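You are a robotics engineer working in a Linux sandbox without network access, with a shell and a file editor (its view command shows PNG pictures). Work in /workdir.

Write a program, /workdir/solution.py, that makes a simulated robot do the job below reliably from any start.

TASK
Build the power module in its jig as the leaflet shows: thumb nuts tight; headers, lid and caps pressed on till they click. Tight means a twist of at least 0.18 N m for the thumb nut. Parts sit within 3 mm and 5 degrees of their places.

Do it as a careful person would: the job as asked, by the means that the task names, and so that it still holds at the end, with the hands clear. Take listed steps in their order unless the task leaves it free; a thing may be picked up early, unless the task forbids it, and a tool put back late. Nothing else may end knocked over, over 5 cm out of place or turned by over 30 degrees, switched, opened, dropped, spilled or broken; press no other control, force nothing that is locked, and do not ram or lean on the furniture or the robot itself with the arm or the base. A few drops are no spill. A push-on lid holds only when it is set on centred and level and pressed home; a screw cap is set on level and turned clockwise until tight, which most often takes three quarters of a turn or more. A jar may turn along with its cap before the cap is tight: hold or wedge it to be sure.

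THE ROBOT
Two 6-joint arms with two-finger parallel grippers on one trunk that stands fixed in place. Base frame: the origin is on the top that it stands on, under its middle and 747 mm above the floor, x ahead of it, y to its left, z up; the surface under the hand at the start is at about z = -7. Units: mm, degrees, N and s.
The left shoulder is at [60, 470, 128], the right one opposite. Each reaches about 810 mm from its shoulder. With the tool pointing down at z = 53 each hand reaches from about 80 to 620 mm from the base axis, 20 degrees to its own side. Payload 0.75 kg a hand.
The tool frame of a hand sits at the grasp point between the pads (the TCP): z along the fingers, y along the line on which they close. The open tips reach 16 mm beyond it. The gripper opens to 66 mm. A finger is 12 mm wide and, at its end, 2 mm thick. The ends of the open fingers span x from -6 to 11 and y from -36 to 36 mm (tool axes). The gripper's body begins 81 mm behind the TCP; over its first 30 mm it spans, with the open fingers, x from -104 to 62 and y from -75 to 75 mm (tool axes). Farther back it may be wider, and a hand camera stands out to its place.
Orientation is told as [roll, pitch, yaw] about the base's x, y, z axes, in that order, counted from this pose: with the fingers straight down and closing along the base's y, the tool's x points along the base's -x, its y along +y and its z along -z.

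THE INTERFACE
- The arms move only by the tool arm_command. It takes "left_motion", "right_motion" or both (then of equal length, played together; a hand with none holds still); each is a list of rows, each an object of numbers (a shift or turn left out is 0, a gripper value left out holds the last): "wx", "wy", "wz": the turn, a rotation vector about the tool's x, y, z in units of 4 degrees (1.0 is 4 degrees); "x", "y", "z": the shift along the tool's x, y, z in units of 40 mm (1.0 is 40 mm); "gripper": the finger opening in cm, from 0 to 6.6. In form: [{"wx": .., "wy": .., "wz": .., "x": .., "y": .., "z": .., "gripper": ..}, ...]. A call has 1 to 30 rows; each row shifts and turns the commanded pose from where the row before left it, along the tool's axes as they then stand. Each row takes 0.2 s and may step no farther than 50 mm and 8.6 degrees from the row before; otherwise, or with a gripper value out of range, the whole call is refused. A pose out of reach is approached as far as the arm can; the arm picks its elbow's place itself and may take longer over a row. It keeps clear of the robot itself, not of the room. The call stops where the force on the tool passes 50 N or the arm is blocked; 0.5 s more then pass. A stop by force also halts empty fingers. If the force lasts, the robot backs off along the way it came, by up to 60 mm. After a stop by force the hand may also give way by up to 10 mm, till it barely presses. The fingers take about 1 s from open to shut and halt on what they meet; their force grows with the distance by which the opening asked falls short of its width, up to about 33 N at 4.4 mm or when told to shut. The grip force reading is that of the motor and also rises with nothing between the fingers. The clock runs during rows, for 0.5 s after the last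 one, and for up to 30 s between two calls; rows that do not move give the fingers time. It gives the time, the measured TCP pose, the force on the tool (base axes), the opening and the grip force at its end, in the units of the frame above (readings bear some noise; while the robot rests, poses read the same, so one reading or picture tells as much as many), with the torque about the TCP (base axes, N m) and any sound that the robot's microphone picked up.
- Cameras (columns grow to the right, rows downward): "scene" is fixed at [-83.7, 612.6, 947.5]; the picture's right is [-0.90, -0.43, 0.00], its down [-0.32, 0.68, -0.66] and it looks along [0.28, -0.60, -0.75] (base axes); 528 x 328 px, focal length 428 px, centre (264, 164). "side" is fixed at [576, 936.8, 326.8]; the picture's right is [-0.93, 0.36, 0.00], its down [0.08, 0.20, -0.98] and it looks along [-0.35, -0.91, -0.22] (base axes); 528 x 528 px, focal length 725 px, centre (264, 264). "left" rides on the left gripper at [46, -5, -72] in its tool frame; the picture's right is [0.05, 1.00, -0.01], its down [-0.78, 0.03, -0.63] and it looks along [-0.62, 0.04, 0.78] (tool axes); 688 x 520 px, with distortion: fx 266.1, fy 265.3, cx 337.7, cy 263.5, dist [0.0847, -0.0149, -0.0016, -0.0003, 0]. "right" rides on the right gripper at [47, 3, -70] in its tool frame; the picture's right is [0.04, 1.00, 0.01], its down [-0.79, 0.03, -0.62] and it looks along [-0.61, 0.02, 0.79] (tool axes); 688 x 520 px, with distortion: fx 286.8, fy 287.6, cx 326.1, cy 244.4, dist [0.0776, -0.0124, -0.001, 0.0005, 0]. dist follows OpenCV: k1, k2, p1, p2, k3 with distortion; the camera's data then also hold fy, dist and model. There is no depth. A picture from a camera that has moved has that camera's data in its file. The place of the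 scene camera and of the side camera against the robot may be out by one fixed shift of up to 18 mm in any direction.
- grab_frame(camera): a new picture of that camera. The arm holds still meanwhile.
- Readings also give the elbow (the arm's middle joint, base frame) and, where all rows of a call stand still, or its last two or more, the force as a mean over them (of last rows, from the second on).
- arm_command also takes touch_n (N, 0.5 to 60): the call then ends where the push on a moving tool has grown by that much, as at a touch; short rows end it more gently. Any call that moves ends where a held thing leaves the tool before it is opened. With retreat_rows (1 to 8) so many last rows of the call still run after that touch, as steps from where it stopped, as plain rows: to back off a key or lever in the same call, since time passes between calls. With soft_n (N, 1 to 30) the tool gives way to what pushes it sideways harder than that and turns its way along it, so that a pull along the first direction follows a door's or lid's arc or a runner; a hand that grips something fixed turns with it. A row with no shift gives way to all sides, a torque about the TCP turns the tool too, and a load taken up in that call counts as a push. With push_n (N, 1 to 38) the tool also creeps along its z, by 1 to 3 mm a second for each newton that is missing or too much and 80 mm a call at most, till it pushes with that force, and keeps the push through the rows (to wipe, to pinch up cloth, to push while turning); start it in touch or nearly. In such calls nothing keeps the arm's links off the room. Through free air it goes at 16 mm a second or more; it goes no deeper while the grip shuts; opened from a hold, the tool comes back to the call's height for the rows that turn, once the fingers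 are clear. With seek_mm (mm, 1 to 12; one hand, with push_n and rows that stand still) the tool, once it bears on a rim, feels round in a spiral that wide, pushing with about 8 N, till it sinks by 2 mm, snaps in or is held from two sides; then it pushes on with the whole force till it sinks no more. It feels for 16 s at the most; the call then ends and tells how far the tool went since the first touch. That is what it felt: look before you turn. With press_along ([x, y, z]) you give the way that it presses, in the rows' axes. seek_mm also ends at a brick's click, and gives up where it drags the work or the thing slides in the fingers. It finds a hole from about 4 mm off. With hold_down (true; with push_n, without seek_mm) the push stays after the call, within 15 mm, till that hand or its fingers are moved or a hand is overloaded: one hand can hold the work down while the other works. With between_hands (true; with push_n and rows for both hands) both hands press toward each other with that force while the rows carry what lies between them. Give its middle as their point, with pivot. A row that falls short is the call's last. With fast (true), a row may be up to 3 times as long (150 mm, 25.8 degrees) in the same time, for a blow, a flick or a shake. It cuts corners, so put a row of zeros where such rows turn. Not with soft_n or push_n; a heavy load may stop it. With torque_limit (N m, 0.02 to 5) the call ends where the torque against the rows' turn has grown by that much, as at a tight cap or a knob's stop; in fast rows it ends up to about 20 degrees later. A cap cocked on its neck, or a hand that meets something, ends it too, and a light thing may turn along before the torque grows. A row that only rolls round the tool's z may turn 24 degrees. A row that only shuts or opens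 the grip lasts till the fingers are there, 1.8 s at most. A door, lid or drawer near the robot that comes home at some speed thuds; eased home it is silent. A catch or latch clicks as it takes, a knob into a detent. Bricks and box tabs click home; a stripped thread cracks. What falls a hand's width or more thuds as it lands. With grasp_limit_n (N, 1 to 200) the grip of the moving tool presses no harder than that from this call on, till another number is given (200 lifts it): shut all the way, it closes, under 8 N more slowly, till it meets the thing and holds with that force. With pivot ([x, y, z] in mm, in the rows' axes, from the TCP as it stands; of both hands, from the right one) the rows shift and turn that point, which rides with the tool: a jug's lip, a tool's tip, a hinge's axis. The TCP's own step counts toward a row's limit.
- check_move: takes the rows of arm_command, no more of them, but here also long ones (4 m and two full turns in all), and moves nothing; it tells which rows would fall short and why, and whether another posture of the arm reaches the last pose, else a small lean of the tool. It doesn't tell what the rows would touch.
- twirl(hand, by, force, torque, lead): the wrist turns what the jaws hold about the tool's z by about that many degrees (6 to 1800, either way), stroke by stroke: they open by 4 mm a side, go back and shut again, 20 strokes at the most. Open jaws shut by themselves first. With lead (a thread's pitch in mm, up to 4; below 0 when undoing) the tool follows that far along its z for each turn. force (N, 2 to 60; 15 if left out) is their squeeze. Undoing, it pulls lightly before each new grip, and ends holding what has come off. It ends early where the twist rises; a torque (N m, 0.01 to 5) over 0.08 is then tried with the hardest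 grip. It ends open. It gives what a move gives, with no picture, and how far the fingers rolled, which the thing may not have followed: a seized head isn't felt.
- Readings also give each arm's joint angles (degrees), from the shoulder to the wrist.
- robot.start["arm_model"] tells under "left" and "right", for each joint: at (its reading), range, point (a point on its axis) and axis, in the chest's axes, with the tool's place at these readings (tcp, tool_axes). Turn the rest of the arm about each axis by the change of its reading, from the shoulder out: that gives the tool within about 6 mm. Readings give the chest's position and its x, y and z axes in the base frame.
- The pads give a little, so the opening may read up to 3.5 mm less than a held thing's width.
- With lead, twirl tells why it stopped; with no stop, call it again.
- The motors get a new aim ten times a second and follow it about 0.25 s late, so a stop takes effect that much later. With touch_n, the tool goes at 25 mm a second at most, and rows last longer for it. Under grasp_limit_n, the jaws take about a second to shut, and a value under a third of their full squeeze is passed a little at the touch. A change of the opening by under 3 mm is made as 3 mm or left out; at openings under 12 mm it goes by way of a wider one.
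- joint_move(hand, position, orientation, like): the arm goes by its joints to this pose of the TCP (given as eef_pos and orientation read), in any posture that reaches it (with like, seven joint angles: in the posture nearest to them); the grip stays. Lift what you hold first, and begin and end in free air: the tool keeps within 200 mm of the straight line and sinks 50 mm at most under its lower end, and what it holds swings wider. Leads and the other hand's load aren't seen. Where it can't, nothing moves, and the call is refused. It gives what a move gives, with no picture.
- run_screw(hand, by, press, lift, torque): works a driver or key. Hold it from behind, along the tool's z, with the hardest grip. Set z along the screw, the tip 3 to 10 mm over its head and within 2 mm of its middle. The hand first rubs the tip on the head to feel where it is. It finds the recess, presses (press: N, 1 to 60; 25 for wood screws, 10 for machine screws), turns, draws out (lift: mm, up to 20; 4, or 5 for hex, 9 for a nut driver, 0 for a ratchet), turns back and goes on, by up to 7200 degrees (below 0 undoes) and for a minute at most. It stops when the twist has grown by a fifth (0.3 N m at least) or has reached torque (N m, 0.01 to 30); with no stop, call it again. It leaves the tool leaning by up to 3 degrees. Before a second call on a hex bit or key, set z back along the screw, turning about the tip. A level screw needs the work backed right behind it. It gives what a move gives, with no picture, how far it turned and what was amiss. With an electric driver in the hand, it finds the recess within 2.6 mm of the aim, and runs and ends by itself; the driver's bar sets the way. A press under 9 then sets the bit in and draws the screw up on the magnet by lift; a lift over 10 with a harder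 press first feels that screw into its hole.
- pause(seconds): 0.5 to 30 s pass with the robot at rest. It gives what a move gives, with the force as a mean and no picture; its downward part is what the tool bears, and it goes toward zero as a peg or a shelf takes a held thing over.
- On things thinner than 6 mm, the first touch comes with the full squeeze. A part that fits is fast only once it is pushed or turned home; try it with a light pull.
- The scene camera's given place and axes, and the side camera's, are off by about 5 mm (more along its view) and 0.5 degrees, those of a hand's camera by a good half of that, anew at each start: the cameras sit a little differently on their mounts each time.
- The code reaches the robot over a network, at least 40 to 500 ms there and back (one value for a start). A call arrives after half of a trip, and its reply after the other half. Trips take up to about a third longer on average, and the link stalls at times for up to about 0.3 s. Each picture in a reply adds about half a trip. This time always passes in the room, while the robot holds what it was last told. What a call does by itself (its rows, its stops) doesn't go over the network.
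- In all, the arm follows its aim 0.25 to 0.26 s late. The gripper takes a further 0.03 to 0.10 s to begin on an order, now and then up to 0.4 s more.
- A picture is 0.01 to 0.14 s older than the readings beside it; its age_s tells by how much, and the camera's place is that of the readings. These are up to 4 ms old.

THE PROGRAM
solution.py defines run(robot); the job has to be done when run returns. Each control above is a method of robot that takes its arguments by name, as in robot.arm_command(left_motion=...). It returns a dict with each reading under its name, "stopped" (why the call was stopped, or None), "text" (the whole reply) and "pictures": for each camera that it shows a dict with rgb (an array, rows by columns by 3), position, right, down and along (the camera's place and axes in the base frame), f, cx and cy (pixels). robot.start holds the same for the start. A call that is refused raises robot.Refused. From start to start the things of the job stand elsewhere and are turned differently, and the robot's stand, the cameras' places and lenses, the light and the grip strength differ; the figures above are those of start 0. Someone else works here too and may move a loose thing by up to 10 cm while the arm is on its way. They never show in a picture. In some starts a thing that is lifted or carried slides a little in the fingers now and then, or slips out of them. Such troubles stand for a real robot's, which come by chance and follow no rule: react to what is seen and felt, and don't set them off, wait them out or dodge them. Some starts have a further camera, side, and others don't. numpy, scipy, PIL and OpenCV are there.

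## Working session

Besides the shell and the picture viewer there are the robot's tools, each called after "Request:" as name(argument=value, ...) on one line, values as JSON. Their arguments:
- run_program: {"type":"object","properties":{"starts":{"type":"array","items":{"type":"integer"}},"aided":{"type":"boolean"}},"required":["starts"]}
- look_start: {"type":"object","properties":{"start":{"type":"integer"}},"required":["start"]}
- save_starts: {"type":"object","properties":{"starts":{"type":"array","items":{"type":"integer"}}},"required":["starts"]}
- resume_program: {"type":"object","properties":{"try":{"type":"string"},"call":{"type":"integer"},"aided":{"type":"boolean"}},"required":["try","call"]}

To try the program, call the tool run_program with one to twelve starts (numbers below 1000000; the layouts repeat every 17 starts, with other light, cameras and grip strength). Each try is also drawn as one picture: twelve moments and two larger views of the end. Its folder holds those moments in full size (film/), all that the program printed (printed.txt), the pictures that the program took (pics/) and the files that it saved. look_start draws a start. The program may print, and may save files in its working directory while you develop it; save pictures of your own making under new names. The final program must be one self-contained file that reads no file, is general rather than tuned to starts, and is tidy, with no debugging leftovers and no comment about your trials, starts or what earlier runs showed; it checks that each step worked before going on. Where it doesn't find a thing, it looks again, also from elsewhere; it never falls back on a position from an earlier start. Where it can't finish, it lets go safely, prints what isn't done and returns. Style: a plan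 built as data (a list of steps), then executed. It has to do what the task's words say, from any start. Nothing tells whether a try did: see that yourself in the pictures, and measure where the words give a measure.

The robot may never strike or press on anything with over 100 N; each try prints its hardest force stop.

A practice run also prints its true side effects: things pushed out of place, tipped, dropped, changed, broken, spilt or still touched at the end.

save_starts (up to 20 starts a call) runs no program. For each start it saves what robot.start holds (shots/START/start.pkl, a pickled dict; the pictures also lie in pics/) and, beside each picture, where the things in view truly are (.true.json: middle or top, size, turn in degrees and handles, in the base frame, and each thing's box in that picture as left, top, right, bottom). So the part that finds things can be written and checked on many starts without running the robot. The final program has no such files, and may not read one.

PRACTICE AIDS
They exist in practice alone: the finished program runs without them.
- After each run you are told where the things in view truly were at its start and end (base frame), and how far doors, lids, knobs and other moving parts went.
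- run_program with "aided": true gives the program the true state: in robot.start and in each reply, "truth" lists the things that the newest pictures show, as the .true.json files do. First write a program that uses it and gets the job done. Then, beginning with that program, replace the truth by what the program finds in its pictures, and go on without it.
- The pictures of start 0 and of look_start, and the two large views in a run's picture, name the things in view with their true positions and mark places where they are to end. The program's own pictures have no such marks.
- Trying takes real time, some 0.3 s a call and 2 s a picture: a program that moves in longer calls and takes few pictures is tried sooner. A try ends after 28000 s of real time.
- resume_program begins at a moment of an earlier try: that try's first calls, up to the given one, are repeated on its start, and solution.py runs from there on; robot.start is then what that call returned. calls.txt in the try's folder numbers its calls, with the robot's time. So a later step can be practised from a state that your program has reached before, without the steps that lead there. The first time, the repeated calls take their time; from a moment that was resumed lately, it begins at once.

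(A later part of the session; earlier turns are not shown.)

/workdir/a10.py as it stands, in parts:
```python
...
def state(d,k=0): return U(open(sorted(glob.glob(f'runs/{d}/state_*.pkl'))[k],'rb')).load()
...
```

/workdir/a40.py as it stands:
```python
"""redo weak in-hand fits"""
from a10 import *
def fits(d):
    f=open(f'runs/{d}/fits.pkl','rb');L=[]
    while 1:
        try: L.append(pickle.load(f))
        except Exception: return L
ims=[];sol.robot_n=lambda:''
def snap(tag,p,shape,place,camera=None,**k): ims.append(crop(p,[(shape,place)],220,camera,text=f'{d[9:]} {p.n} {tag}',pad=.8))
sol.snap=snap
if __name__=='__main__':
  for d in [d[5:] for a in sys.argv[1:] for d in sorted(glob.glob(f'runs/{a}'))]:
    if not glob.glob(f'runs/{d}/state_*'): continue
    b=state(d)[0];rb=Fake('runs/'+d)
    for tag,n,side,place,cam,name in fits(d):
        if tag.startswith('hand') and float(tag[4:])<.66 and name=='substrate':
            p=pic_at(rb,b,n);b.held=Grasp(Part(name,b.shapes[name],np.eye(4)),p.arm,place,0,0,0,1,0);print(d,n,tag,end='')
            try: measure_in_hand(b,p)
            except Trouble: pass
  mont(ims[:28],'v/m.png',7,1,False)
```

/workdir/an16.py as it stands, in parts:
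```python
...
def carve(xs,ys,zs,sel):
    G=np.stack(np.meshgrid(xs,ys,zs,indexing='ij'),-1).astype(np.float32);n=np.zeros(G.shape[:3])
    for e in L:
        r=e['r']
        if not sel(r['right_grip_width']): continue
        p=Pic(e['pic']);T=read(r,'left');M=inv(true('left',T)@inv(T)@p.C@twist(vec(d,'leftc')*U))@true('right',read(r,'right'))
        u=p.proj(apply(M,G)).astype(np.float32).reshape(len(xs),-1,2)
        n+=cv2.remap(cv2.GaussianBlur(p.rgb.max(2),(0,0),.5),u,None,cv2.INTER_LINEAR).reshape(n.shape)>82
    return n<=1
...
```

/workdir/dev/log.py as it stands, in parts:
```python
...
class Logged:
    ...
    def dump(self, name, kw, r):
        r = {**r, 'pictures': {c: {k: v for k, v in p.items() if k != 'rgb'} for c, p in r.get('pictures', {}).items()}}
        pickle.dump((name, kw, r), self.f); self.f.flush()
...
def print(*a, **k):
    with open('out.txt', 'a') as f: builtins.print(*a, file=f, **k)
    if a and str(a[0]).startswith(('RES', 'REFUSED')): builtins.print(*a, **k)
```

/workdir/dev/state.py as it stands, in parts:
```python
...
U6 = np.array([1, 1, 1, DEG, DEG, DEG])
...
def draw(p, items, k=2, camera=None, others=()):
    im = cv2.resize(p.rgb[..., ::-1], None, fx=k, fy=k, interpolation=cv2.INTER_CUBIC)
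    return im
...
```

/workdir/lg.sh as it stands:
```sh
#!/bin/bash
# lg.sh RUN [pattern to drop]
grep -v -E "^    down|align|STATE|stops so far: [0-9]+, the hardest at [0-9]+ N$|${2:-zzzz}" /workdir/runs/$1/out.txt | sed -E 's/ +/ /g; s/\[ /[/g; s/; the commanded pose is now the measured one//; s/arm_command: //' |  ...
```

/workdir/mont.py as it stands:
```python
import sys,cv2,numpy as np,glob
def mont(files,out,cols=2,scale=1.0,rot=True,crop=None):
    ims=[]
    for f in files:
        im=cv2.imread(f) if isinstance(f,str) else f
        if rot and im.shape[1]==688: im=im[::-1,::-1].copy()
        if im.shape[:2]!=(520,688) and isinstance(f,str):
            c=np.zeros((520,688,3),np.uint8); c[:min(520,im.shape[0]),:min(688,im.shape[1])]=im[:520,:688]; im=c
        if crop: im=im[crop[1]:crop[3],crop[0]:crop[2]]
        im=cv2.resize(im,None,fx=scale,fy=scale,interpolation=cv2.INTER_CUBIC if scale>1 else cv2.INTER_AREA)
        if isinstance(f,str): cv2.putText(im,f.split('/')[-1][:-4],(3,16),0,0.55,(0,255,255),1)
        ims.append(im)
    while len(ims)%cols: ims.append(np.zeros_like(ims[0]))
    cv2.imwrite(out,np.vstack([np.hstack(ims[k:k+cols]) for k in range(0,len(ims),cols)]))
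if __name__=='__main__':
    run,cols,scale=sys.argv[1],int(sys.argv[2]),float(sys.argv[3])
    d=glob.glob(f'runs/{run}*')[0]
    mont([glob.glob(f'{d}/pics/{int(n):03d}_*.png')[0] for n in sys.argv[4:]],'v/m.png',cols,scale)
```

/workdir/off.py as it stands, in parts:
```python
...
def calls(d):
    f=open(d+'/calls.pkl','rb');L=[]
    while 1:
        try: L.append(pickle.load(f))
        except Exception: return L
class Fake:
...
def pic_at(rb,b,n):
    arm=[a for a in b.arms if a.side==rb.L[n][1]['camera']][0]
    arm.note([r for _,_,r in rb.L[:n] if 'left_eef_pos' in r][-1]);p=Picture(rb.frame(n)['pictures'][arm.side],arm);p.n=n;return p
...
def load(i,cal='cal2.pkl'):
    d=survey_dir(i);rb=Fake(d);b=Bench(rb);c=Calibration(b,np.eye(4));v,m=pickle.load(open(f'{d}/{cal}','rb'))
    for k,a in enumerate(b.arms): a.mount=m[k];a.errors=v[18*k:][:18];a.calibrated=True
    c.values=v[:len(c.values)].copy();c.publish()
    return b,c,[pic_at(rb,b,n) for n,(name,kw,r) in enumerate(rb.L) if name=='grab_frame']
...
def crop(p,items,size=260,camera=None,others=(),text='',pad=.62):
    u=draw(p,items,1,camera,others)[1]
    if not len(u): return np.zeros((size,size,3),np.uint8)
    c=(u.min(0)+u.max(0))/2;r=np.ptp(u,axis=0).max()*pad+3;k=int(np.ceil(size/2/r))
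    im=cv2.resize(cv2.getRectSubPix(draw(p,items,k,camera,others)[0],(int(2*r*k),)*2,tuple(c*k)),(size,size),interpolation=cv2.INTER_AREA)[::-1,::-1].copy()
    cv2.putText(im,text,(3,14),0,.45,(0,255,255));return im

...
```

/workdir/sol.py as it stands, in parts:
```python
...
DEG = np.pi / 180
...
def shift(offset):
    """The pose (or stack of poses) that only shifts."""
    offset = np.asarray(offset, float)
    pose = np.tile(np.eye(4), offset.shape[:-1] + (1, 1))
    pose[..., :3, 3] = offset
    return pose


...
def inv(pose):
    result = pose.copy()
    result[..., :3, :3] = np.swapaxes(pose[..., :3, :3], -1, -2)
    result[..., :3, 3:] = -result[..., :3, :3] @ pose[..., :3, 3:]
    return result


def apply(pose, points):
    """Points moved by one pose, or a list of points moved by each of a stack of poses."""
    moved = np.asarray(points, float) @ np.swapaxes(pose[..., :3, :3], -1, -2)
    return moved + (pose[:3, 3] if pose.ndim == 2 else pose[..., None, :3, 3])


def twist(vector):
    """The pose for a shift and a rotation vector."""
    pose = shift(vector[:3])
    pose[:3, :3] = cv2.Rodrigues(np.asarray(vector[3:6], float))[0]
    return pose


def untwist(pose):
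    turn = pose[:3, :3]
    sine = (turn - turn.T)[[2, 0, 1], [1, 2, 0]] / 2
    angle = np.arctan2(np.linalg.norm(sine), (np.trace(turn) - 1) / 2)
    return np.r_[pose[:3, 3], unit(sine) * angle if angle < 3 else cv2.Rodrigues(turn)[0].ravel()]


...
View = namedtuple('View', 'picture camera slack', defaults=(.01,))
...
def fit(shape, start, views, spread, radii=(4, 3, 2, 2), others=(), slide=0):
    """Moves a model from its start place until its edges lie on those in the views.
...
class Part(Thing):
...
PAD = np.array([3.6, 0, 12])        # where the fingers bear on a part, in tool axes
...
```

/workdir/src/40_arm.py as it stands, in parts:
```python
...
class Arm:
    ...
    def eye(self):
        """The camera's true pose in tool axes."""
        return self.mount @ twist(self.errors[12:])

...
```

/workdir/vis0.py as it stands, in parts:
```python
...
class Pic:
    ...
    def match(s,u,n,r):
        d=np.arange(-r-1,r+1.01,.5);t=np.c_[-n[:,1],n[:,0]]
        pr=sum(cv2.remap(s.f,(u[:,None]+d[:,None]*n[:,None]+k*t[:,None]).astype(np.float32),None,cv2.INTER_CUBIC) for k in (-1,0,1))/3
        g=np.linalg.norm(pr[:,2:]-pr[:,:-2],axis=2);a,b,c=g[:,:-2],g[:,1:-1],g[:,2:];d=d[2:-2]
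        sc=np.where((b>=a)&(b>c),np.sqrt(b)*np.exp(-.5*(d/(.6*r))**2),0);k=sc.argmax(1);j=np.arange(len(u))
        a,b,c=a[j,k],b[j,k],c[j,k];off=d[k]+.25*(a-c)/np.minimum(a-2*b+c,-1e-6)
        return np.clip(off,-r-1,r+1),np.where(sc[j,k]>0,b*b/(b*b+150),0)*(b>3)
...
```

View /workdir/v/m.png

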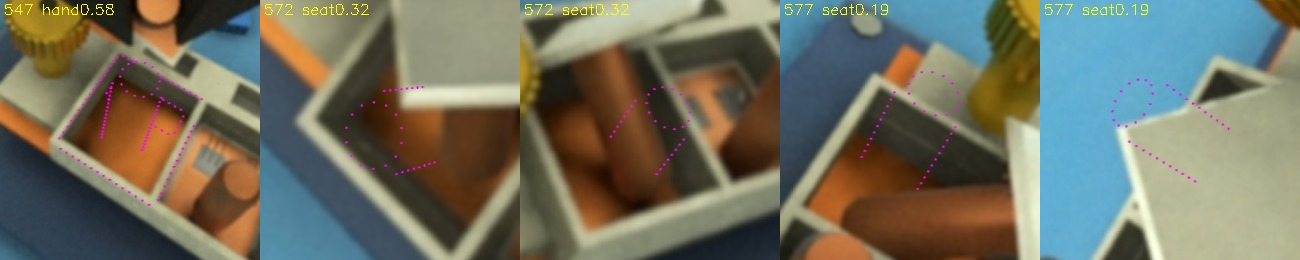

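```bash
cd /workdir && cat > a46.py <<'E'
from a40 import *
d='025_start41';b=state(d,8)[0];rb=Fake('runs/'+d)
ims=[]
for tag,n,side,place,cam,name in fits(d):
    if n in (477,503,511,528,547):
        p=pic_at(rb,b,n);im=draw(p,[(b.shapes[name],place)],2,cam)[0][300:900,380:980][::-1,::-1].copy();cv2.putText(im,f'{n} {tag}',(5,20),0,.7,(0,255,255));ims.append(cv2.resize(im,(480,480)))
mont(ims,'v/m.png',3,1,False)
L=rb.L
for n in range(505,566):
    r=L[n][2]
    if 'right_grip_width' in r: print(n,L[n][0],r['right_grip_width'],r['right_gripper_force'],end=' | ')
E
python3 a46.py
```

```text
505 arm_command 22.8 0.2 | 506 joint_move 22.8 0.0 | 507 joint_move 22.8 0.0 | 508 arm_command 9.8 33.1 | 509 arm_command 9.8 32.9 | 510 arm_command 9.8 33.2 | 512 joint_move 9.8 33.6 | 513 joint_move 9.8 33.1 | 514 joint_move 9.8 32.6 | 515 joint_move 9.8 32.7 | 516 joint_move 9.8 32.5 | 517 joint_move 9.8 33.1 | 518 joint_move 9.8 32.9 | 519 joint_move 9.8 33.1 | 520 joint_move 9.8 32.3 | 521 arm_command 9.8 33.0 | 522 joint_move 9.8 32.9 | 523 joint_move 9.8 33.2 | 524 arm_command 9.8 32.7 | 525 arm_command 9.6 33.1 | 526 joint_move 9.6 33.0 | 527 arm_command 9.6 32.7 | 529 joint_move 9.6 33.3 | 530 joint_move 9.6 32.3 | 531 joint_move 9.6 33.3 | 532 joint_move 9.6 32.7 | 533 joint_move 9.6 32.7 | 534 joint_move 9.6 33.1 | 535 joint_move 9.6 33.0 | 536 joint_move 9.8 33.0 | 537 joint_move 9.8 33.3 | 538 joint_move 9.8 32.8 | 539 joint_move 9.8 32.8 | 540 joint_move 9.8 32.7 | 541 joint_move 9.8 32.6 | 542 joint_move 9.6 33.0 | 543 arm_command 9.6 33.0 | 544 arm_command 9.6 32.8 | 545 joint_move 9.6 33.3 | 546 arm_command 9.8 33.2 | 548 joint_move 9.8 33.0 | 549 joint_move 9.6 32.9 | 550 joint_move 9.6 32.8 | 551 joint_move 9.6 32.9 | 552 joint_move 9.6 32.9 | 553 joint_move 9.6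 32.9 | 554 joint_move 9.6 33.0 | 555 joint_move 9.6 32.9 | 556 joint_move 9.6 32.7 | 557 joint_move 9.6 33.2 | 558 joint_move 9.6 32.9 | 559 joint_move 9.6 32.7 | 560 joint_move 9.6 32.8 | 561 joint_move 9.6 32.6 | 562 joint_move 9.6 33.0 | 563 arm_command 9.8 33.4 | 564 arm_command 9.8 32.9 | 565 joint_move 9.8 32.7 | 
```

View /workdir/v/m.png

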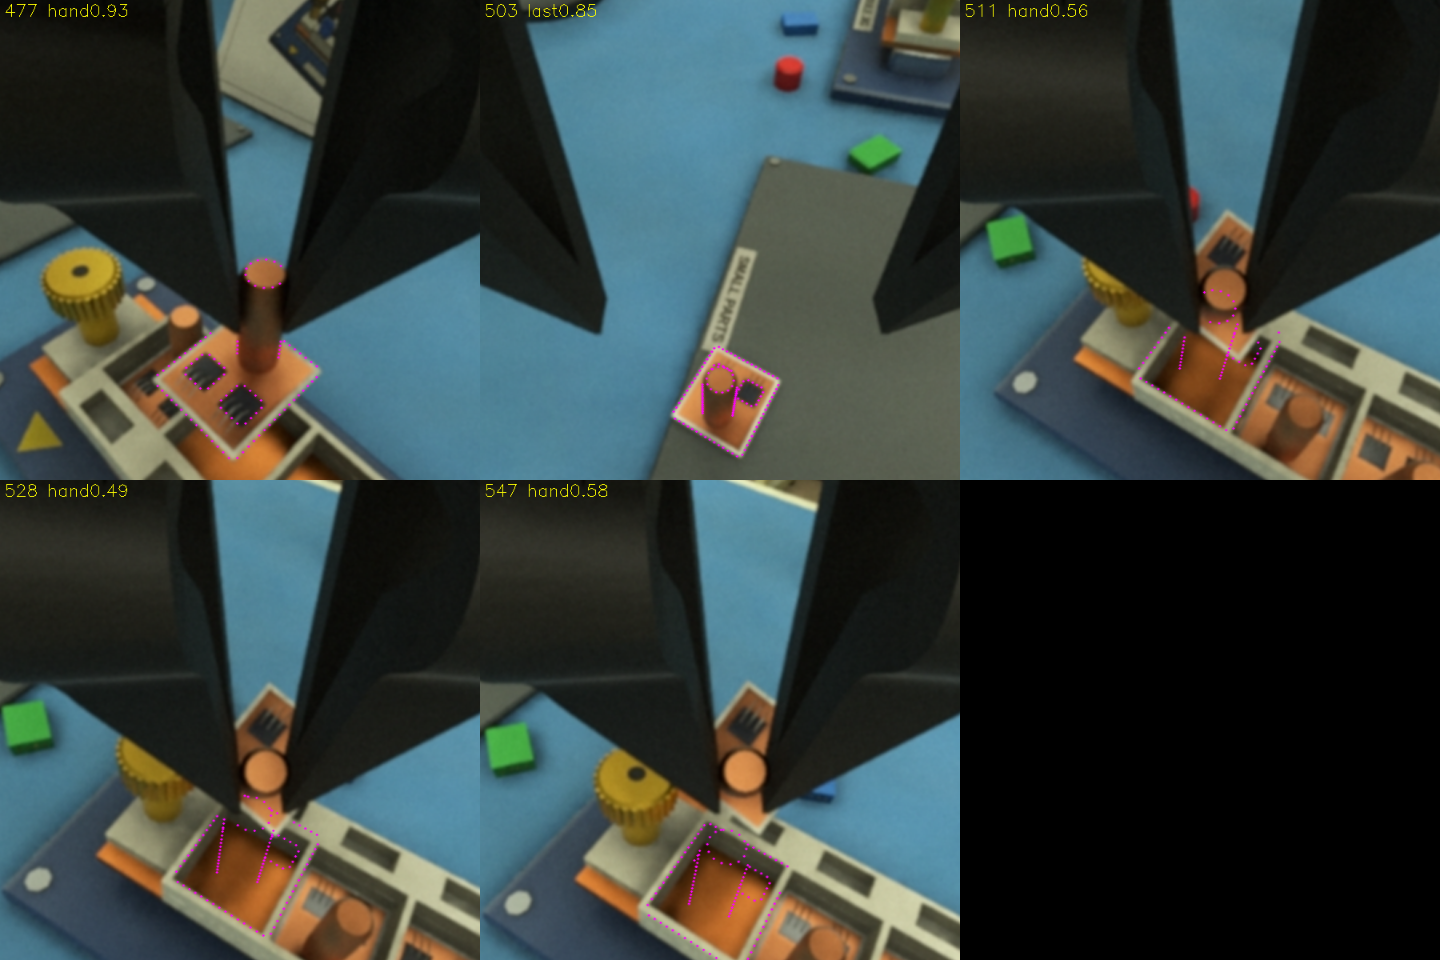

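```bash
cd /workdir && python3 - <<'E'
from off import *
import re,collections
seen={}
for d in sorted(glob.glob('runs/0[12]*_start*')):
    if not os.path.exists(d+'/calls.pkl'): continue
    r=pickle.load(open(d+'/calls.pkl','rb'))[2]
    if r.get('clock',9)==0: seen[int(d.split('start')[1])]=r
for k,r in sorted(seen.items()):
    if abs(r['left_eef_pos'][1])<300 or abs(r['right_eef_pos'][1])<300: print(k,k%17,r['left_eef_pos'],r['left_joint angles'][3],r['right_eef_pos'],r['right_joint angles'][3])
print(len(seen))
S=collections.defaultdict(list)
for d in sorted(glob.glob('runs/02[245]_start*')+glob.glob('runs/019_*')):
    name=None
    for l in open(d+'/out.txt'):
        if l.startswith('=='): name=l.split('(')[0].split()[-1]
        m=re.match(r'\s+in hand #(\d+) (\S+) (\d+) \[(.*?)\] \[(.*?)\]',l)
        if m:
            s=float(m[2]);t=np.array(m[4].split(),float);w=np.array(m[5].split(),float);S[name].append(s)
            if np.linalg.norm(t)>2.2 or np.linalg.norm(w)>4 or s<.55: print(d[5:],name,m[1],s,t,w)
for k,v in S.items(): print(k,len(v),np.percentile(v,[2,5,10,25,50,90]))
E
```

```text
1 1 [287.1, -4.5, 214.8] 21.5 [367.7, -472.5, 250.3] 95.8
2 2 [349.6, 42.1, 220.1] 29.9 [274.3, -224.0, 318.7] 76.1
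5 5 [348.2, 51.4, 220.4] 37.1 [294.1, -195.8, 266.4] 81.0
6 6 [286.6, 15.4, 215.0] 39.7 [341.4, -240.2, 247.6] 84.2
7 7 [343.4, 79.0, 217.4] 52.6 [317.3, -153.2, 218.5] 78.5
8 8 [324.0, 140.5, 250.9] 67.3 [312.8, -163.3, 223.7] 80.5
10 10 [338.9, 98.0, 219.2] 59.8 [311.4, -165.3, 220.0] 81.7
11 11 [340.7, 87.9, 216.7] 56.5 [353.0, -221.9, 241.0] 80.4
12 12 [327.8, 130.1, 217.1] 71.4 [309.7, -168.5, 259.9] 74.3
13 13 [343.5, 76.1, 218.2] 51.1 [285.0, -210.1, 297.4] 77.5
14 14 [343.8, 74.8, 221.9] 49.4 [349.8, -227.8, 224.5] 85.5
15 15 [286.5, 18.1, 222.0] 38.3 [332.7, -251.9, 224.7] 92.1
16 16 [323.8, 140.8, 214.3] 75.5 [305.3, -176.2, 239.7] 81.1
17 0 [287.4, 0.9, 214.4] 28.7 [338.4, -324.2, 255.3] 93.4
18 1 [286.7, 12.2, 215.1] 37.4 [334.2, -466.8, 250.3] 102.1
19 2 [281.2, 64.9, 274.4] 44.2 [276.7, -220.9, 302.7] 79.4
21 4 [286.8, 23.5, 220.8] 41.9 [355.5, -359.7, 292.0] 85.2
22 5 [346.8, 61.9, 220.4] 43.3 [298.2, -189.3, 255.2] 81.6
23 6 [287.0, 11.1, 214.9] 37.0 [287.6, -205.5, 304.0] 74.5
24 7 [328.8, 129.4, 218.3] 71.0 [295.8, -194.1, 262.1] 81.2
25 8 [336.4, 105.2, 246.3] 55.5 [323.1, -142.2, 274.0] 61.9
26 9 [394.0, 471.7, 201.5] 99.5 [299.3, -293.2, 342.4] 75.7
27 10 [340.8, 92.7, 250.7] 48.6 [319.5, -147.2, 220.0] 76.5
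28 11 [280.9, 65.2, 270.0] 46.4 [291.4, -199.5, 294.6] 75.1
29 12 [332.5, 117.0, 216.8] 67.1 [313.5, -161.0, 246.3] 75.1
30 13 [346.7, 58.9, 217.7] 42.7 [289.9, -202.3, 269.3] 82.1
31 14 [337.0, 102.4, 222.2] 60.7 [362.5, -206.4, 224.2] 79.4
32 15 [350.9, 33.5, 222.1] 15.6 [332.1, -253.2, 257.4] 85.7
33 16 [339.4, 95.0, 213.1] 60.0 [324.1, -138.3, 261.7] 63.9
34 0 [287.4, -8.7, 216.6] 15.2 [334.1, -326.3, 243.0] 97.0
36 2 [344.3, 74.4, 220.5] 49.6 [308.3, -172.2, 289.9] 67.8
38 4 [287.7, 2.1, 220.7] 25.4 [351.0, -332.1, 301.1] 81.5
39 5 [346.3, 63.1, 220.6] 43.9 [381.3, -251.7, 222.7] 82.9
40 6 [350.5, 28.3, 215.4] 14.6 [372.0, -335.2, 288.0] 80.7
41 7 [346.0, 68.5, 217.3] 47.8 [339.6, -243.5, 243.2] 86.0
42 8 [341.7, 87.5, 258.4] 43.4 [311.0, -166.8, 223.7] 81.5
43 9 [287.2, 5.5, 213.3] 33.0 [361.4, -358.4, 303.3] 81.2
44 10 [339.0, 96.9, 219.2] 59.4 [320.8, -143.9, 219.3] 75.5
45 11 [326.3, 132.9, 217.7] 72.3 [316.5, -153.3, 217.8] 78.7
46 12 [331.3, 120.0, 216.9] 68.1 [321.2, -143.6, 217.9] 75.9
47 13 [337.6, 99.8, 218.3] 60.6 [302.5, -182.0, 249.9] 80.5
48 14 [339.3, 96.9, 260.2] 47.1 [371.1, -261.2, 246.4] 81.8
49 15 [286.3, 18.1, 221.9] 38.3 [297.8, -190.4, 297.0] 71.6
50 16 [325.6, 137.2, 260.7] 63.6 [322.6, -141.6, 255.8] 66.5
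51 0 [287.0, 14.2, 214.7] 38.9 [374.6, -460.8, 276.4] 88.8
52 1 [286.7, 12.4, 215.0] 37.5 [315.9, -434.2, 252.5] 104.3
1003 0 [287.7, -8.0, 213.9] 14.1 [386.5, -458.3, 243.6] 93.3
1011 8 [331.9, 119.7, 249.1] 60.5 [321.5, -145.3, 262.1] 66.2
55
019_start11 substrate 415 0.83 [ 0.68 -0.32  2.51] [0.63 2.02 2.91]
019_start12 header 699 0.86 [-0.97 -0.19  2.78] [ 0.07 -5.3   0.1 ]
019_start13 substrate 487 0.78 [-0.99 -0.02 -0.02] [0.72 1.51 5.78]
019_start16 plate 276 0.89 [-0.14 -0.01  0.33] [-0.24 -4.03  0.07]
019_start16 header 923 0.86 [ 0.87  0.05 -0.35] [-0.07 -9.96  0.28]
019_start17 housing 333 0.94 [-0.32 -0.06  2.87] [-0.25 -0.38  0.12]
019_start17 housing 354 0.44 [ 0.37 -0.58  0.51] [-0.13  1.57 -0.25]
019_start17 housing 368 0.41 [-0.32 -0.14 -0.34] [ 0.86 -0.66  0.41]
019_start17 housing 385 0.54 [0.23 0.37 0.47] [-0.52 -0.92 -1.11]
019_start17 housing 395 0.94 [-1.78  0.35  2.8 ] [0.11 0.46 0.57]
019_start17 header 894 0.76 [ 1.7  -0.16 -4.25] [ -0.28 -20.17   0.25]
019_start7 substrate 460 0.48 [-0.11 -0.06  0.06] [ 0.47 -1.79  0.31]
022_start19 nut 330 0.72 [ 1.74  0.15 -2.55] [ 0.26  0.6  -0.41]
022_start22 plate 100 0.77 [-0.1  -0.46  4.  ] [-0.18  1.51 -0.49]
022_start22 nut 244 0.71 [ 1.47  0.22 -1.92] [-0.21  0.97  0.29]
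022_start22 substrate 545 0.47 [-0.  0.  0.] [-0. -0.  0.]
022_start22 substrate 551 0.5 [-0.08  0.28 -0.01] [-0.41 -0.24 -0.08]
022_start22 substrate 567 0.52 [-0.  0.  0.] [-0.  0. -0.]
022_start22 substrate 577 0.51 [0. 0. 0.] [ 0. -0. -0.]
022_start22 substrate 583 0.52 [ 0.07  0.16 -0.  ] [-0.62 -0.    0.12]
022_start22 substrate 597 0.61 [-1.4  -0.48 -0.11] [ 0.72 -4.11  0.16]
022_start22 substrate 611 0.51 [0.17 0.41 0.23] [-0.48 -0.11  0.04]
022_start22 header 908 0.74 [ 2.   -0.14 -3.06] [  0.02 -21.21  -0.41]
022_start22 header 933 0.73 [2.5  0.27 0.57] [-0.33 -2.23  0.03]
022_start26 nut 342 0.72 [ 0.9  -0.38 -2.02] [ 0.13 -0.42 -0.2 ]
022_start34 header 867 0.74 [ 1.97  0.1  -2.77] [ -0.05 -23.51   0.07]
022_start35 housing 136 0.94 [-0.01  0.11  5.64] [-0.14 -0.3  -0.2 ]
022_start35 header 594 0.48 [-0.  0.  0.] [ 0.  0. -0.]
024_start23 header 610 0.74 [ 2.09 -0.18 -3.2 ] [ -0.08 -22.01  -0.22]
024_start28 header 704 0.77 [2.23 0.42 3.05] [-0.32  3.39  0.16]
024_start31 cap 882 0.78 [-0.34  0.06 -2.57] [ 0.08  0.69 -0.02]
024_start38 header 690 0.74 [ 0.32 -0.32 -0.18] [ 0.06  4.41 -0.01]
024_start42 housing 153 0.4 [-0.14  0.46  0.98] [ 0.49  0.24 -0.01]
024_start42 housing 157 0.43 [2.64 0.38 5.57] [0.19 1.85 0.26]
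024_start43 header 765 0.78 [ 1.42  0.22 -3.18] [  0.09 -20.7   -0.26]
024_start49 plate 111 0.92 [-1.34  0.23  2.84] [ 0.03 -0.06 -0.2 ]
024_start49 lid 795 0.29 [-0.42 -0.14 -3.53] [-0.68  8.62 -0.86]
024_start49 lid 799 0.79 [ 1.04  0.11 -7.12] [ 0.22 17.21 -0.12]
024_start51 header 743 0.77 [ 1.24 -0.13 -2.67] [ -0.18 -21.88  -0.01]
024_start51 header 834 0.83 [ 0.73  0.51 -3.09] [  0.17 -24.72  -0.02]
025_start1011 lid 862 0.89 [0.85 0.08 3.18] [0.05 7.06 0.27]
025_start39 header 752 0.65 [ 2.51 -0.13 -1.24] [-0.7  -2.43  0.26]
025_start39 header 761 0.79 [ 1.44  0.54 -2.29] [-0.09  4.07  0.29]
025_start39 header 789 0.71 [-1.43 -0.6   2.43] [ 0.06 -0.81 -0.16]
025_start39 cap 900 0.54 [-0.28 -0.09 -0.26] [-0.04  0.57 -0.01]
025_start41 substrate 511 0.56 [6.29 3.5  3.8 ] [-4.75  2.39  0.3 ]
025_start41 substrate 528 0.49 [5.09 0.73 3.4 ] [0.4  1.07 0.34]
025_start41 substrate 547 0.58 [6.39 1.7  5.39] [-2.34  3.3  -1.03]
025_start45 header 687 0.77 [1.6  0.2  2.22] [-0.29  2.7   0.62]
025_start46 housing 156 0.54 [2.35 0.44 1.6 ] [1.29 0.37 0.39]
025_start46 housing 170 0.89 [-2.3  -0.45  3.74] [-0.76 -0.33 -0.65]
025_start48 plate 108 0.77 [-0.47  0.47  2.91] [-0.26  1.39  0.55]
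025_start50 header 645 0.82 [ 0.26  0.14 -1.3 ] [-0.47 -5.34 -0.01]
025_start52 housing 150 0.91 [-0.39  0.27  2.99] [-0.3   0.08  0.16]
plate 78 [0.77 0.78 0.79 0.85 0.89 0.94]
housing 58 [0.41 0.44 0.79 0.9  0.92 0.94]
nut 174 [0.62 0.64 0.65 0.7  0.73 0.78]
substrate 153 [0.5  0.54 0.7  0.78 0.83 0.91]
header 265 [0.63 0.66 0.68 0.75 0.8  0.93]
lid 42 [0.68 0.79 0.8  0.84 0.86 0.88]
cap 114 [0.57 0.62 0.64 0.68 0.74 0.8 ]
```

```bash
cd /workdir && cat > a46.py <<'E'
from a40 import *
ims=[]
for a in sys.argv[1:]:
    d,n=a.split(':');n=int(n);d=d.replace('_','_start');b=state(d)[0];rb=Fake('runs/'+d)
    for tag,m,side,place,cam,name in fits(d):
        if m==n:
            p=pic_at(rb,b,n);ims.append(crop(p,[(b.shapes[name],place)],250,cam,text=f'{a} {tag}',pad=.9))
    os.system(f"./lg.sh {d} | grep -A3 -B3 'in hand #{n} ' | grep -v 'last look' | cut -c1-110; echo")
mont(ims,'v/m.png',6,1,False)
E
python3 a46.py 022_22:908 024_23:610 024_43:765 024_51:743 024_51:834 025_46:156
```

```text
 grasp right 16.7 False leans [1, 0] [220.88 -91.01 1.92] [337.86 -200. 6.78]
 gripped #905 24.5 of 25.7 22.7 [-1.01 1.26 1.58 -0.39 -0.41 0.01]
 in hand #908 0.74 44 [2. -0.14 -3.06] [0.02 -21.21 -0.41]
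 set down #913 [1.16 6.6 -0.18 0.15 -0.23 0.15]
 inspect green header #921 0.79 2 [-2.48 -5.67 0.25 -0.15 0.26 -0.56]
 grasp right 11.8 True leans [45, 45] [324.95 -198.7 7.71] [257.66 -53.6 35.42]

 grasp right 21.1 False leans [0, 0] [424.57 -429.79 -3.67] [300. -187.81 1.31]
 gripped #607 23.1 of 24.4 22.2 [0.12 0.39 0.79 0.1 -0. -0.11]
 in hand #610 0.74 57 [2.09 -0.18 -3.2 ] [-0.08 -22.01 -0.22]
 set down #615 [1.09 6.08 -2.99 0.48 0.76 1.12]
 inspect blue header #623 0.88 2 [-0.74 -5.4 0.52 -0.71 -0.67 -0.99]
 grasp right 16.5 False leans [45, 45] [300.48 -197.49 2.02] [300. -275. -2.38]

 grasp right 21.0 False leans [0, 0] [131.7 -244.58 -4.25] [300. -162.55 0.58]
 gripped #762 23.8 of 24.9 22.4 [0.24 0.7 1.88 -0.2 0.12 0.12]
 in hand #765 0.78 40 [1.42 0.22 -3.18] [0.09 -20.7 -0.26]
 set down #770 [-0.68 6.15 -2.9 0.57 0.61 0.98]
 inspect yellow header #778 0.87 2 [-1.01 -4.84 -0.03 0.17 -0.03 -0.81]
 grasp right 16.5 False leans [46, 45] [298.52 -172.04 1.71] [300. -250. -3.19]

 grasp right 17.0 False leans [1, 0] [310.22 -327.49 2.55] [235.77 -281.22 1.96]
 gripped #740 23.6 of 24.9 22.6 [-0.87 -1.59 1.55 0.11 0.26 -0.5 ]
 in hand #743 0.77 42 [1.24 -0.13 -2.67] [-0.18 -21.88 -0.01]
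 set down #748 [-1.85 5.87 0.56 -0.02 0.34 -0.37]
 inspect green header #756 0.81 2 [-1.77 -4.84 -0.26 0.42 -0.06 -0.22]
 grasp right 12.6 True leans [45, 45] [226.52 -271.73 2.92] [237.85 -66.11 29.49]

 grasp right 21.0 False leans [1, 0] [3.5 -193.87 -2.32] [218.78 -264.23 1.96]
 gripped #831 23.6 of 24.9 22.4 [-1.27 -0.84 0.84 0.1 0.07 -0.3 ]
 in hand #834 0.83 35 [0.73 0.51 -3.09] [0.17 -24.72 -0.02]
 set down #839 [1.15 4.35 -0.5 0.34 -0.07 0.25]
 inspect yellow header #847 0.81 2 [0.33 -3.13 0.5 -0.22 0.08 0.5 ]
 grasp right 16.4 False leans [45, 45] [226.29 -274.25 3.17] [325. -175. -7.2]

 at #151 [0.06 1.18 18.29 0.25 -0.27 0.35] [3.2, -1.6, 8.1] 1.3
 at #152 [-0.47 1.06 15.39 0.25 -0.27 0.34] [2.7, 0.2, 11.0] 3.4
 at #153 [-0.57 1.08 14.99 0.25 -0.27 0.34] [3.1, -2.6, 16.9] 8.0
 in hand #156 0.54 194 [2.35 0.44 1.6 ] [1.29 0.37 0.39]
 at #167 [-0.04 0.14 20.05 0.04 0.06 0.14] [4.3, -7.1, 13.9] 5.0
 in hand #170 0.89 199 [-2.3 -0.45 3.74] [-0.76 -0.33 -0.65]
 at #179 [0.21 0.57 14.06 -0.17 0.07 0.11] [1.3, -2.2, 2.6] -0.3
```

View /workdir/v/m.png

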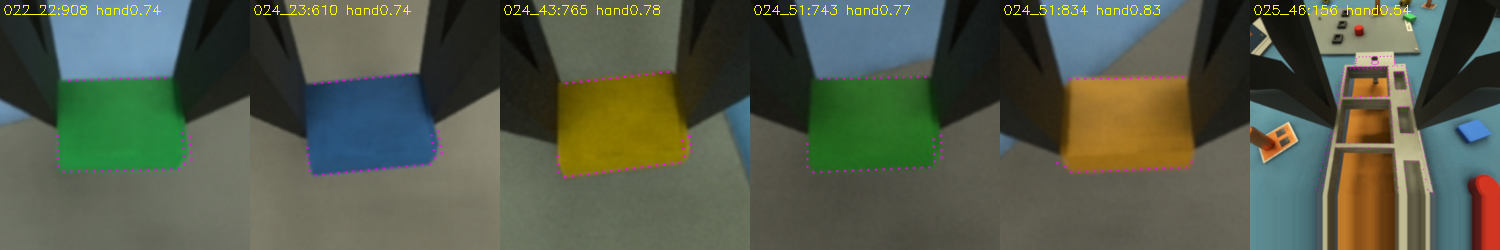

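```bash
cd /workdir && cat > a47.py <<'E'
"""in-hand fits with their priors: all candidates"""
from a40 import *
import re
def cases(pats):
  for d in [d[5:] for a in pats for d in sorted(glob.glob(f'runs/{a}'))]:
    if not glob.glob(f'runs/{d}/state_*') or not os.path.exists(f'runs/{d}/fits.pkl'): continue
    b=state(d)[0];rb=Fake('runs/'+d);log={}
    for l in open(f'runs/{d}/out.txt'):
        m=re.match(r'\s+in hand #(\d+) (\S+) (\d+) \[(.*?)\] \[(.*?)\]',l)
        if m: log[int(m[1])]=np.array(m[4].split(),float),np.array(m[5].split(),float)
    for tag,n,side,place,cam,name in fits(d):
        if tag.startswith('hand') and n in log:
            t,w=log[n];sh=b.shapes[name];prior=twist(np.r_[0,0,0,-w*DEG])@place
            prior=shift(apply(place,sh.middle)-t-apply(prior,sh.middle))@prior
            yield d,n,b,Part(name,sh,np.eye(4)),prior,pic_at(rb,b,n),place
if __name__=='__main__':
  out=[]
  for d,n,b,part,hold,p,old in cases(sys.argv[2:]):
    v=[View(p,p.arm.eye)];sh=part.shape
    C=[fit(sh,hold,v,[.01]*6,[2]),fit(sh,hold,v,(.3,.3,.3,.5,1,.5),(6,4,3,2,2))]
    if max(C[0].score,C[1].score)<.75:
        turns=[a*Y for a in (0,-10,10,-22,22,-35,35,-50,50)]+[a*hold[:3,2] for a in (-4,4,-8,8,-13,13) if part.name=='substrate']
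        C+=[fit(sh,twist(np.r_[PAD,t*DEG])@shift(-PAD)@hold,v,(1,.4,1,1,3,1),(8,6,4,3,2,2),slide=24) for t in turns]
        out.append((d,n,part.name,[(c.score,c.count,untwist(shift(-PAD)@c.place@inv(hold)@shift(PAD))/U6) for c in C]))
  pickle.dump(out,open(sys.argv[1],'wb'))
E
python3 a47.py /tmp/h1.pkl '025_*' '019_*' & python3 a47.py /tmp/h2.pkl '024_*' '022_*'; wait
cat > /tmp/h.py <<'E'
import pickle,numpy as np
np.set_printoptions(precision=1,suppress=True,linewidth=200)
for d,n,name,C in pickle.load(open('/tmp/h1.pkl','rb'))+pickle.load(open('/tmp/h2.pkl','rb')):
    f=C[1] if C[1][0]>C[0][0]+.03 else C[0]
    b=max(C[2:],key=lambda c:c[0]);m=lambda c:c[0]*min(1,c[1]/f[1])**.5;b2=max(C[2:],key=m)
    if b[0]>f[0]+.08: print(d[:3],d[9:],n,name[-6:],'%.2f/%d -> %.2f/%d'%(*f[:2],*b[:2]),b[2],'gain %.2f'%(m(b)-f[0]),*(('| %.2f/%d'%b2[:2],b2[2]) if abs(b2[2]-b[2]).max()>2 else ()))
E
python3 /tmp/h.py | sed 's/  */ /g'
```

```text
025 1011 368 nut 0.65/86 -> 0.75/84 [ 1. 0.2 -1.8 0.1 -0.5 -0.1] gain 0.09
025 1011 862 lid 0.54/195 -> 0.89/198 [0.6 0.2 1. 0.1 7.1 0.3] gain 0.35
025 39 729 header 0.68/71 -> 0.77/42 [ 1.9 -0.2 -2.8 -0.5 -17.3 -0.1] gain -0.09 | 0.68/71 [-0.1 -0.2 -0.1 -0.3 0.1 -0.1]
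025 39 752 header 0.38/58 -> 0.64/61 [ 2.9 -0.2 -1.3 -0.7 -2.4 0.2] gain 0.26
025 39 761 header 0.72/62 -> 0.80/61 [ 1. 0.5 -2. -0.1 4.1 0.3] gain 0.08
025 39 789 header 0.62/60 -> 0.70/62 [-1.4 -0.6 2.4 -0. -0.8 -0.2] gain 0.08
025 41 511 strate 0.32/57 -> 0.62/48 [ -1.9 -0.3 -0.7 2.2 -26. 2.7] gain 0.25
025 41 528 strate 0.29/86 -> 0.48/116 [ 8.1 0.5 4.1 -3.3 -9.4 -0.7] gain 0.19
025 41 547 strate 0.27/108 -> 0.57/114 [ 5.5 1.2 5.8 -2.5 3.4 -1.2] gain 0.30
025 45 687 header 0.34/57 -> 0.77/60 [ 1.3 0.2 2.4 -0.3 2.8 0.6] gain 0.43
025 45 736 header 0.45/66 -> 0.67/68 [ 0.7 0.1 0. 0.3 -0.5 0. ] gain 0.22
025 46 156 ousing 0.36/196 -> 0.54/194 [2.3 0.4 1.6 1.3 0.4 0.4] gain 0.17
025 46 170 ousing 0.53/196 -> 0.89/199 [-2.3 -0.4 3.7 -0.8 -0.3 -0.7] gain 0.36
025 46 578 strate 0.55/65 -> 0.92/68 [ 0.1 0.1 1.3 -0.5 0.7 -3.7] gain 0.37
025 46 692 header 0.60/58 -> 0.92/57 [-0.5 -0.2 -0.3 -0. -0.2 -0.2] gain 0.31
025 47 705 header 0.70/41 -> 0.86/18 [ 3.8 0.4 0.7 0.5 -39.4 0.1] gain -0.13 | 0.72/41 [ 0.2 0.4 -1.9 -0. -2.8 0.3]
025 48 108 plate 0.48/82 -> 0.77/82 [-0.4 0.5 2.9 -0.3 1.4 0.6] gain 0.29
025 48 799 header 0.69/39 -> 0.83/18 [ 4.2 0.9 2.2 0.9 -42.3 0.6] gain -0.13 | 0.72/39 [-0.9 -0. -0.1 -0.8 0.1 0.1]
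025 50 645 header 0.52/42 -> 0.83/42 [ 0.6 0.1 -1.8 -0.3 -10.3 0.1] gain 0.32
025 52 150 ousing 0.42/208 -> 0.91/209 [-0.4 0.3 3. -0.3 0.1 0.2] gain 0.49
025 52 910 cap 0.51/44 -> 0.74/43 [-0.1 -0. -1.5 0.8 -3.3 -0.1] gain 0.23
019 10 136 ousing 0.68/196 -> 0.93/203 [-1.1 -0. -0.9 0.1 -0.1 0.6] gain 0.24
019 11 415 strate 0.43/55 -> 0.85/65 [0.2 0.1 2.4 0.7 2.1 3.2] gain 0.41
019 12 699 header 0.66/59 -> 0.86/59 [-0.3 -0.2 2.5 0.1 -5.6 0.1] gain 0.21
019 13 487 strate 0.54/85 -> 0.79/84 [-0.5 0. -0.3 1.1 0.3 6.8] gain 0.24
019 13 497 strate 0.50/87 -> 0.72/89 [0.2 0.1 1.4 0.6 0.4 4.3] gain 0.22
019 14 666 header 0.54/46 -> 0.78/60 [ 0.9 -0.3 0.4 0.2 -2.4 -0.3] gain 0.24
019 16 252 plate 0.52/78 -> 0.91/79 [ 0.2 -0.1 0.5 -0.1 -3.9 -0.1] gain 0.39
019 16 276 plate 0.56/79 -> 0.91/79 [-0.2 -0. -0.2 -0.2 -4. 0.1] gain 0.35
019 16 314 plate 0.65/80 -> 0.88/80 [-1.5 0.1 0.2 0. -3.3 0.1] gain 0.24
019 16 578 nut 0.42/110 -> 0.76/107 [ 0.7 -0.1 1.2 -0. -2.5 0. ] gain 0.33
019 16 923 header 0.64/63 -> 0.88/43 [ 1.7 0. -1.4 -0. -16.6 0.1] gain 0.09
019 17 612 nut 0.64/103 -> 0.74/103 [-0.7 0. 0.7 -0.3 -3.6 0.2] gain 0.10
019 17 844 header 0.70/56 -> 0.86/55 [-0.8 -0.1 -0.3 -0.3 0.4 0.6] gain 0.16
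019 17 894 header 0.67/65 -> 0.81/40 [ 1.9 -0. -5. 0. -37.6 0.2] gain -0.04 | 0.69/65 [-0.7 0.1 -1. -0.2 -0.3 0.2]
019 7 460 strate 0.48/53 -> 0.92/53 [-0.4 0.3 0.6 0.3 -3.4 4.8] gain 0.44
019 9 673 header 0.65/58 -> 0.94/56 [-0.8 0.2 -0.4 0.2 0.2 -0.4] gain 0.27
024 23 610 header 0.65/67 -> 0.85/42 [ 2.9 -0.1 -4.6 -0.1 -37.7 -0.3] gain 0.03
024 24 369 nut 0.74/85 -> 0.82/84 [ 0.5 0.4 -1.9 0.1 -2.2 -0.2] gain 0.08
024 28 704 header 0.40/58 -> 0.77/62 [ 1.9 0.4 3.2 -0.3 3.4 0.2] gain 0.36
024 28 1004 cap 0.72/41 -> 0.81/41 [ 0. 0.3 -1.6 0.2 0.4 -0. ] gain 0.09
024 29 895 cap 0.65/46 -> 0.73/46 [-0.1 0.1 -1.4 -0.1 -0.1 0. ] gain 0.09
024 31 592 header 0.42/47 -> 0.58/48 [ 1.5 -0.1 0.4 -0.2 0.6 0.1] gain 0.16
024 31 733 header 0.49/37 -> 0.92/34 [-1.4 -0. -0.9 0.2 -0.7 -0.3] gain 0.39
024 31 882 cap 0.48/40 -> 0.78/39 [-0.3 0.1 -2.5 0. 0.7 -0. ] gain 0.29
024 38 603 header 0.51/48 -> 0.60/49 [ 1. -0.3 -0.1 0.4 1.4 0.7] gain 0.08
024 42 157 ousing 0.21/233 -> 0.43/235 [2.6 0.3 5.7 0.2 1.7 0.2] gain 0.22
024 42 376 nut 0.66/83 -> 0.76/81 [ 1.5 0.1 -1.9 0.1 -1.2 -0.1] gain 0.09
024 43 765 header 0.64/70 -> 0.79/39 [ 2. 0.3 -3.7 0.1 -20.3 -0.3] gain -0.04 | 0.64/70 [-0.2 0.2 -0.4 0.3 -0.2 0.1]
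024 43 919 cap 0.67/43 -> 0.83/43 [ 0.6 0.4 -0.3 -1.3 -2.8 1.4] gain 0.16
024 49 111 plate 0.61/83 -> 0.92/84 [-1.3 0.2 2.8 0. -0.1 -0.2] gain 0.31
024 49 603 header 0.48/38 -> 0.95/36 [-0.9 0.1 -1.8 0.1 1. 0. ] gain 0.44
024 49 624 header 0.57/55 -> 0.88/52 [-1. 0.1 -0.3 -0.1 0.2 0.1] gain 0.29
024 49 795 lid 0.16/169 -> 0.29/171 [-0.5 0.1 -0.8 -0.6 8.6 -0.9] gain 0.14
024 49 799 lid 0.18/165 -> 0.79/166 [ 1.2 0.1 -1.8 0.2 17.2 -0.1] gain 0.61
024 49 960 cap 0.63/43 -> 0.80/43 [ 0.8 0.1 -1.5 -0.1 0. -0. ] gain 0.17
024 51 743 header 0.61/67 -> 0.76/43 [ 2.2 -0. -5.1 0. -35.3 0.3] gain 0.01
024 51 834 header 0.71/61 -> 0.85/34 [ 1.7 0.4 -3.1 0. -24.2 0.3] gain -0.08 | 0.73/61 [-1. 0.1 -0.7 -0.3 0.6 -0.2]
022 19 330 nut 0.55/87 -> 0.72/86 [ 1. 0.2 -2.3 0.2 -1.8 -0.3] gain 0.16
022 21 346 nut 0.65/84 -> 0.75/81 [ 1.4 0. -1.7 -0. 2.5 0. ] gain 0.08
022 22 100 plate 0.25/80 -> 0.77/82 [-0. -0.4 4. -0.2 1.5 -0.5] gain 0.52
022 22 244 nut 0.62/87 -> 0.72/83 [ 1.4 0.2 -1.8 -0.2 0.9 0.3] gain 0.08
022 22 545 strate 0.48/49 -> 0.75/50 [-0. 0.1 0.3 0. 0.1 -6.4] gain 0.27
022 22 551 strate 0.50/51 -> 0.84/50 [-0.1 0.2 0.2 -0.3 -0. -6.5] gain 0.33
022 22 557 strate 0.54/51 -> 0.83/50 [ 0.1 -0.2 0.2 0. -0.4 -6.5] gain 0.28
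022 22 567 strate 0.52/51 -> 0.82/50 [-0.1 -0.1 0. 0.1 0.2 -6.4] gain 0.29
022 22 577 strate 0.51/51 -> 0.84/49 [ 0.1 -0.1 -0.2 0.1 -0.4 -5.8] gain 0.32
022 22 583 strate 0.53/51 -> 0.76/51 [ 0.1 -0.1 -0.3 -0.1 -0.6 -6.8] gain 0.23
022 22 597 strate 0.53/49 -> 0.82/51 [ 0.3 -0.2 -0.6 0. -1.9 -6.6] gain 0.30
022 22 611 strate 0.51/54 -> 0.85/50 [ 0.4 0. -0.2 0.6 -0.6 -9.8] gain 0.31
022 22 908 header 0.64/70 -> 0.78/44 [ 1.9 -0. -4.2 0.1 -28.4 -0.1] gain -0.02 | 0.77/60 [ 2.6 -0. -4.7 0. -20.7 -0.5]
022 22 933 header 0.37/58 -> 0.73/62 [ 2.8 0.2 0.5 -0.3 -2.2 0. ] gain 0.37
022 25 171 nut 0.44/85 -> 0.74/86 [-1.4 0.9 -0.7 1. -0. -1.3] gain 0.29
022 25 369 nut 0.52/85 -> 0.73/85 [-1. 0.8 -0.7 0.1 -1.5 -0.1] gain 0.20
022 25 469 nut 0.46/87 -> 0.70/84 [-0.9 0.9 -0.8 0.2 -1.1 -0.3] gain 0.23
022 26 342 nut 0.58/85 -> 0.72/83 [ 0.9 -0.3 -2.1 0.1 -0.4 -0.2] gain 0.13
022 30 343 nut 0.50/86 -> 0.75/82 [ 1.2 -0. -0.8 -0.1 -1.9 0.1] gain 0.23
022 34 867 header 0.64/66 -> 0.77/39 [ 2.1 0.1 -4.6 0. -38. -0. ] gain -0.05 | 0.64/66 [ 0. 0. -0.4 0.1 -0.2 0.1]
022 35 136 ousing 0.34/217 -> 0.94/221 [-0. 0.1 5.6 -0.1 -0.3 -0.2] gain 0.60
```

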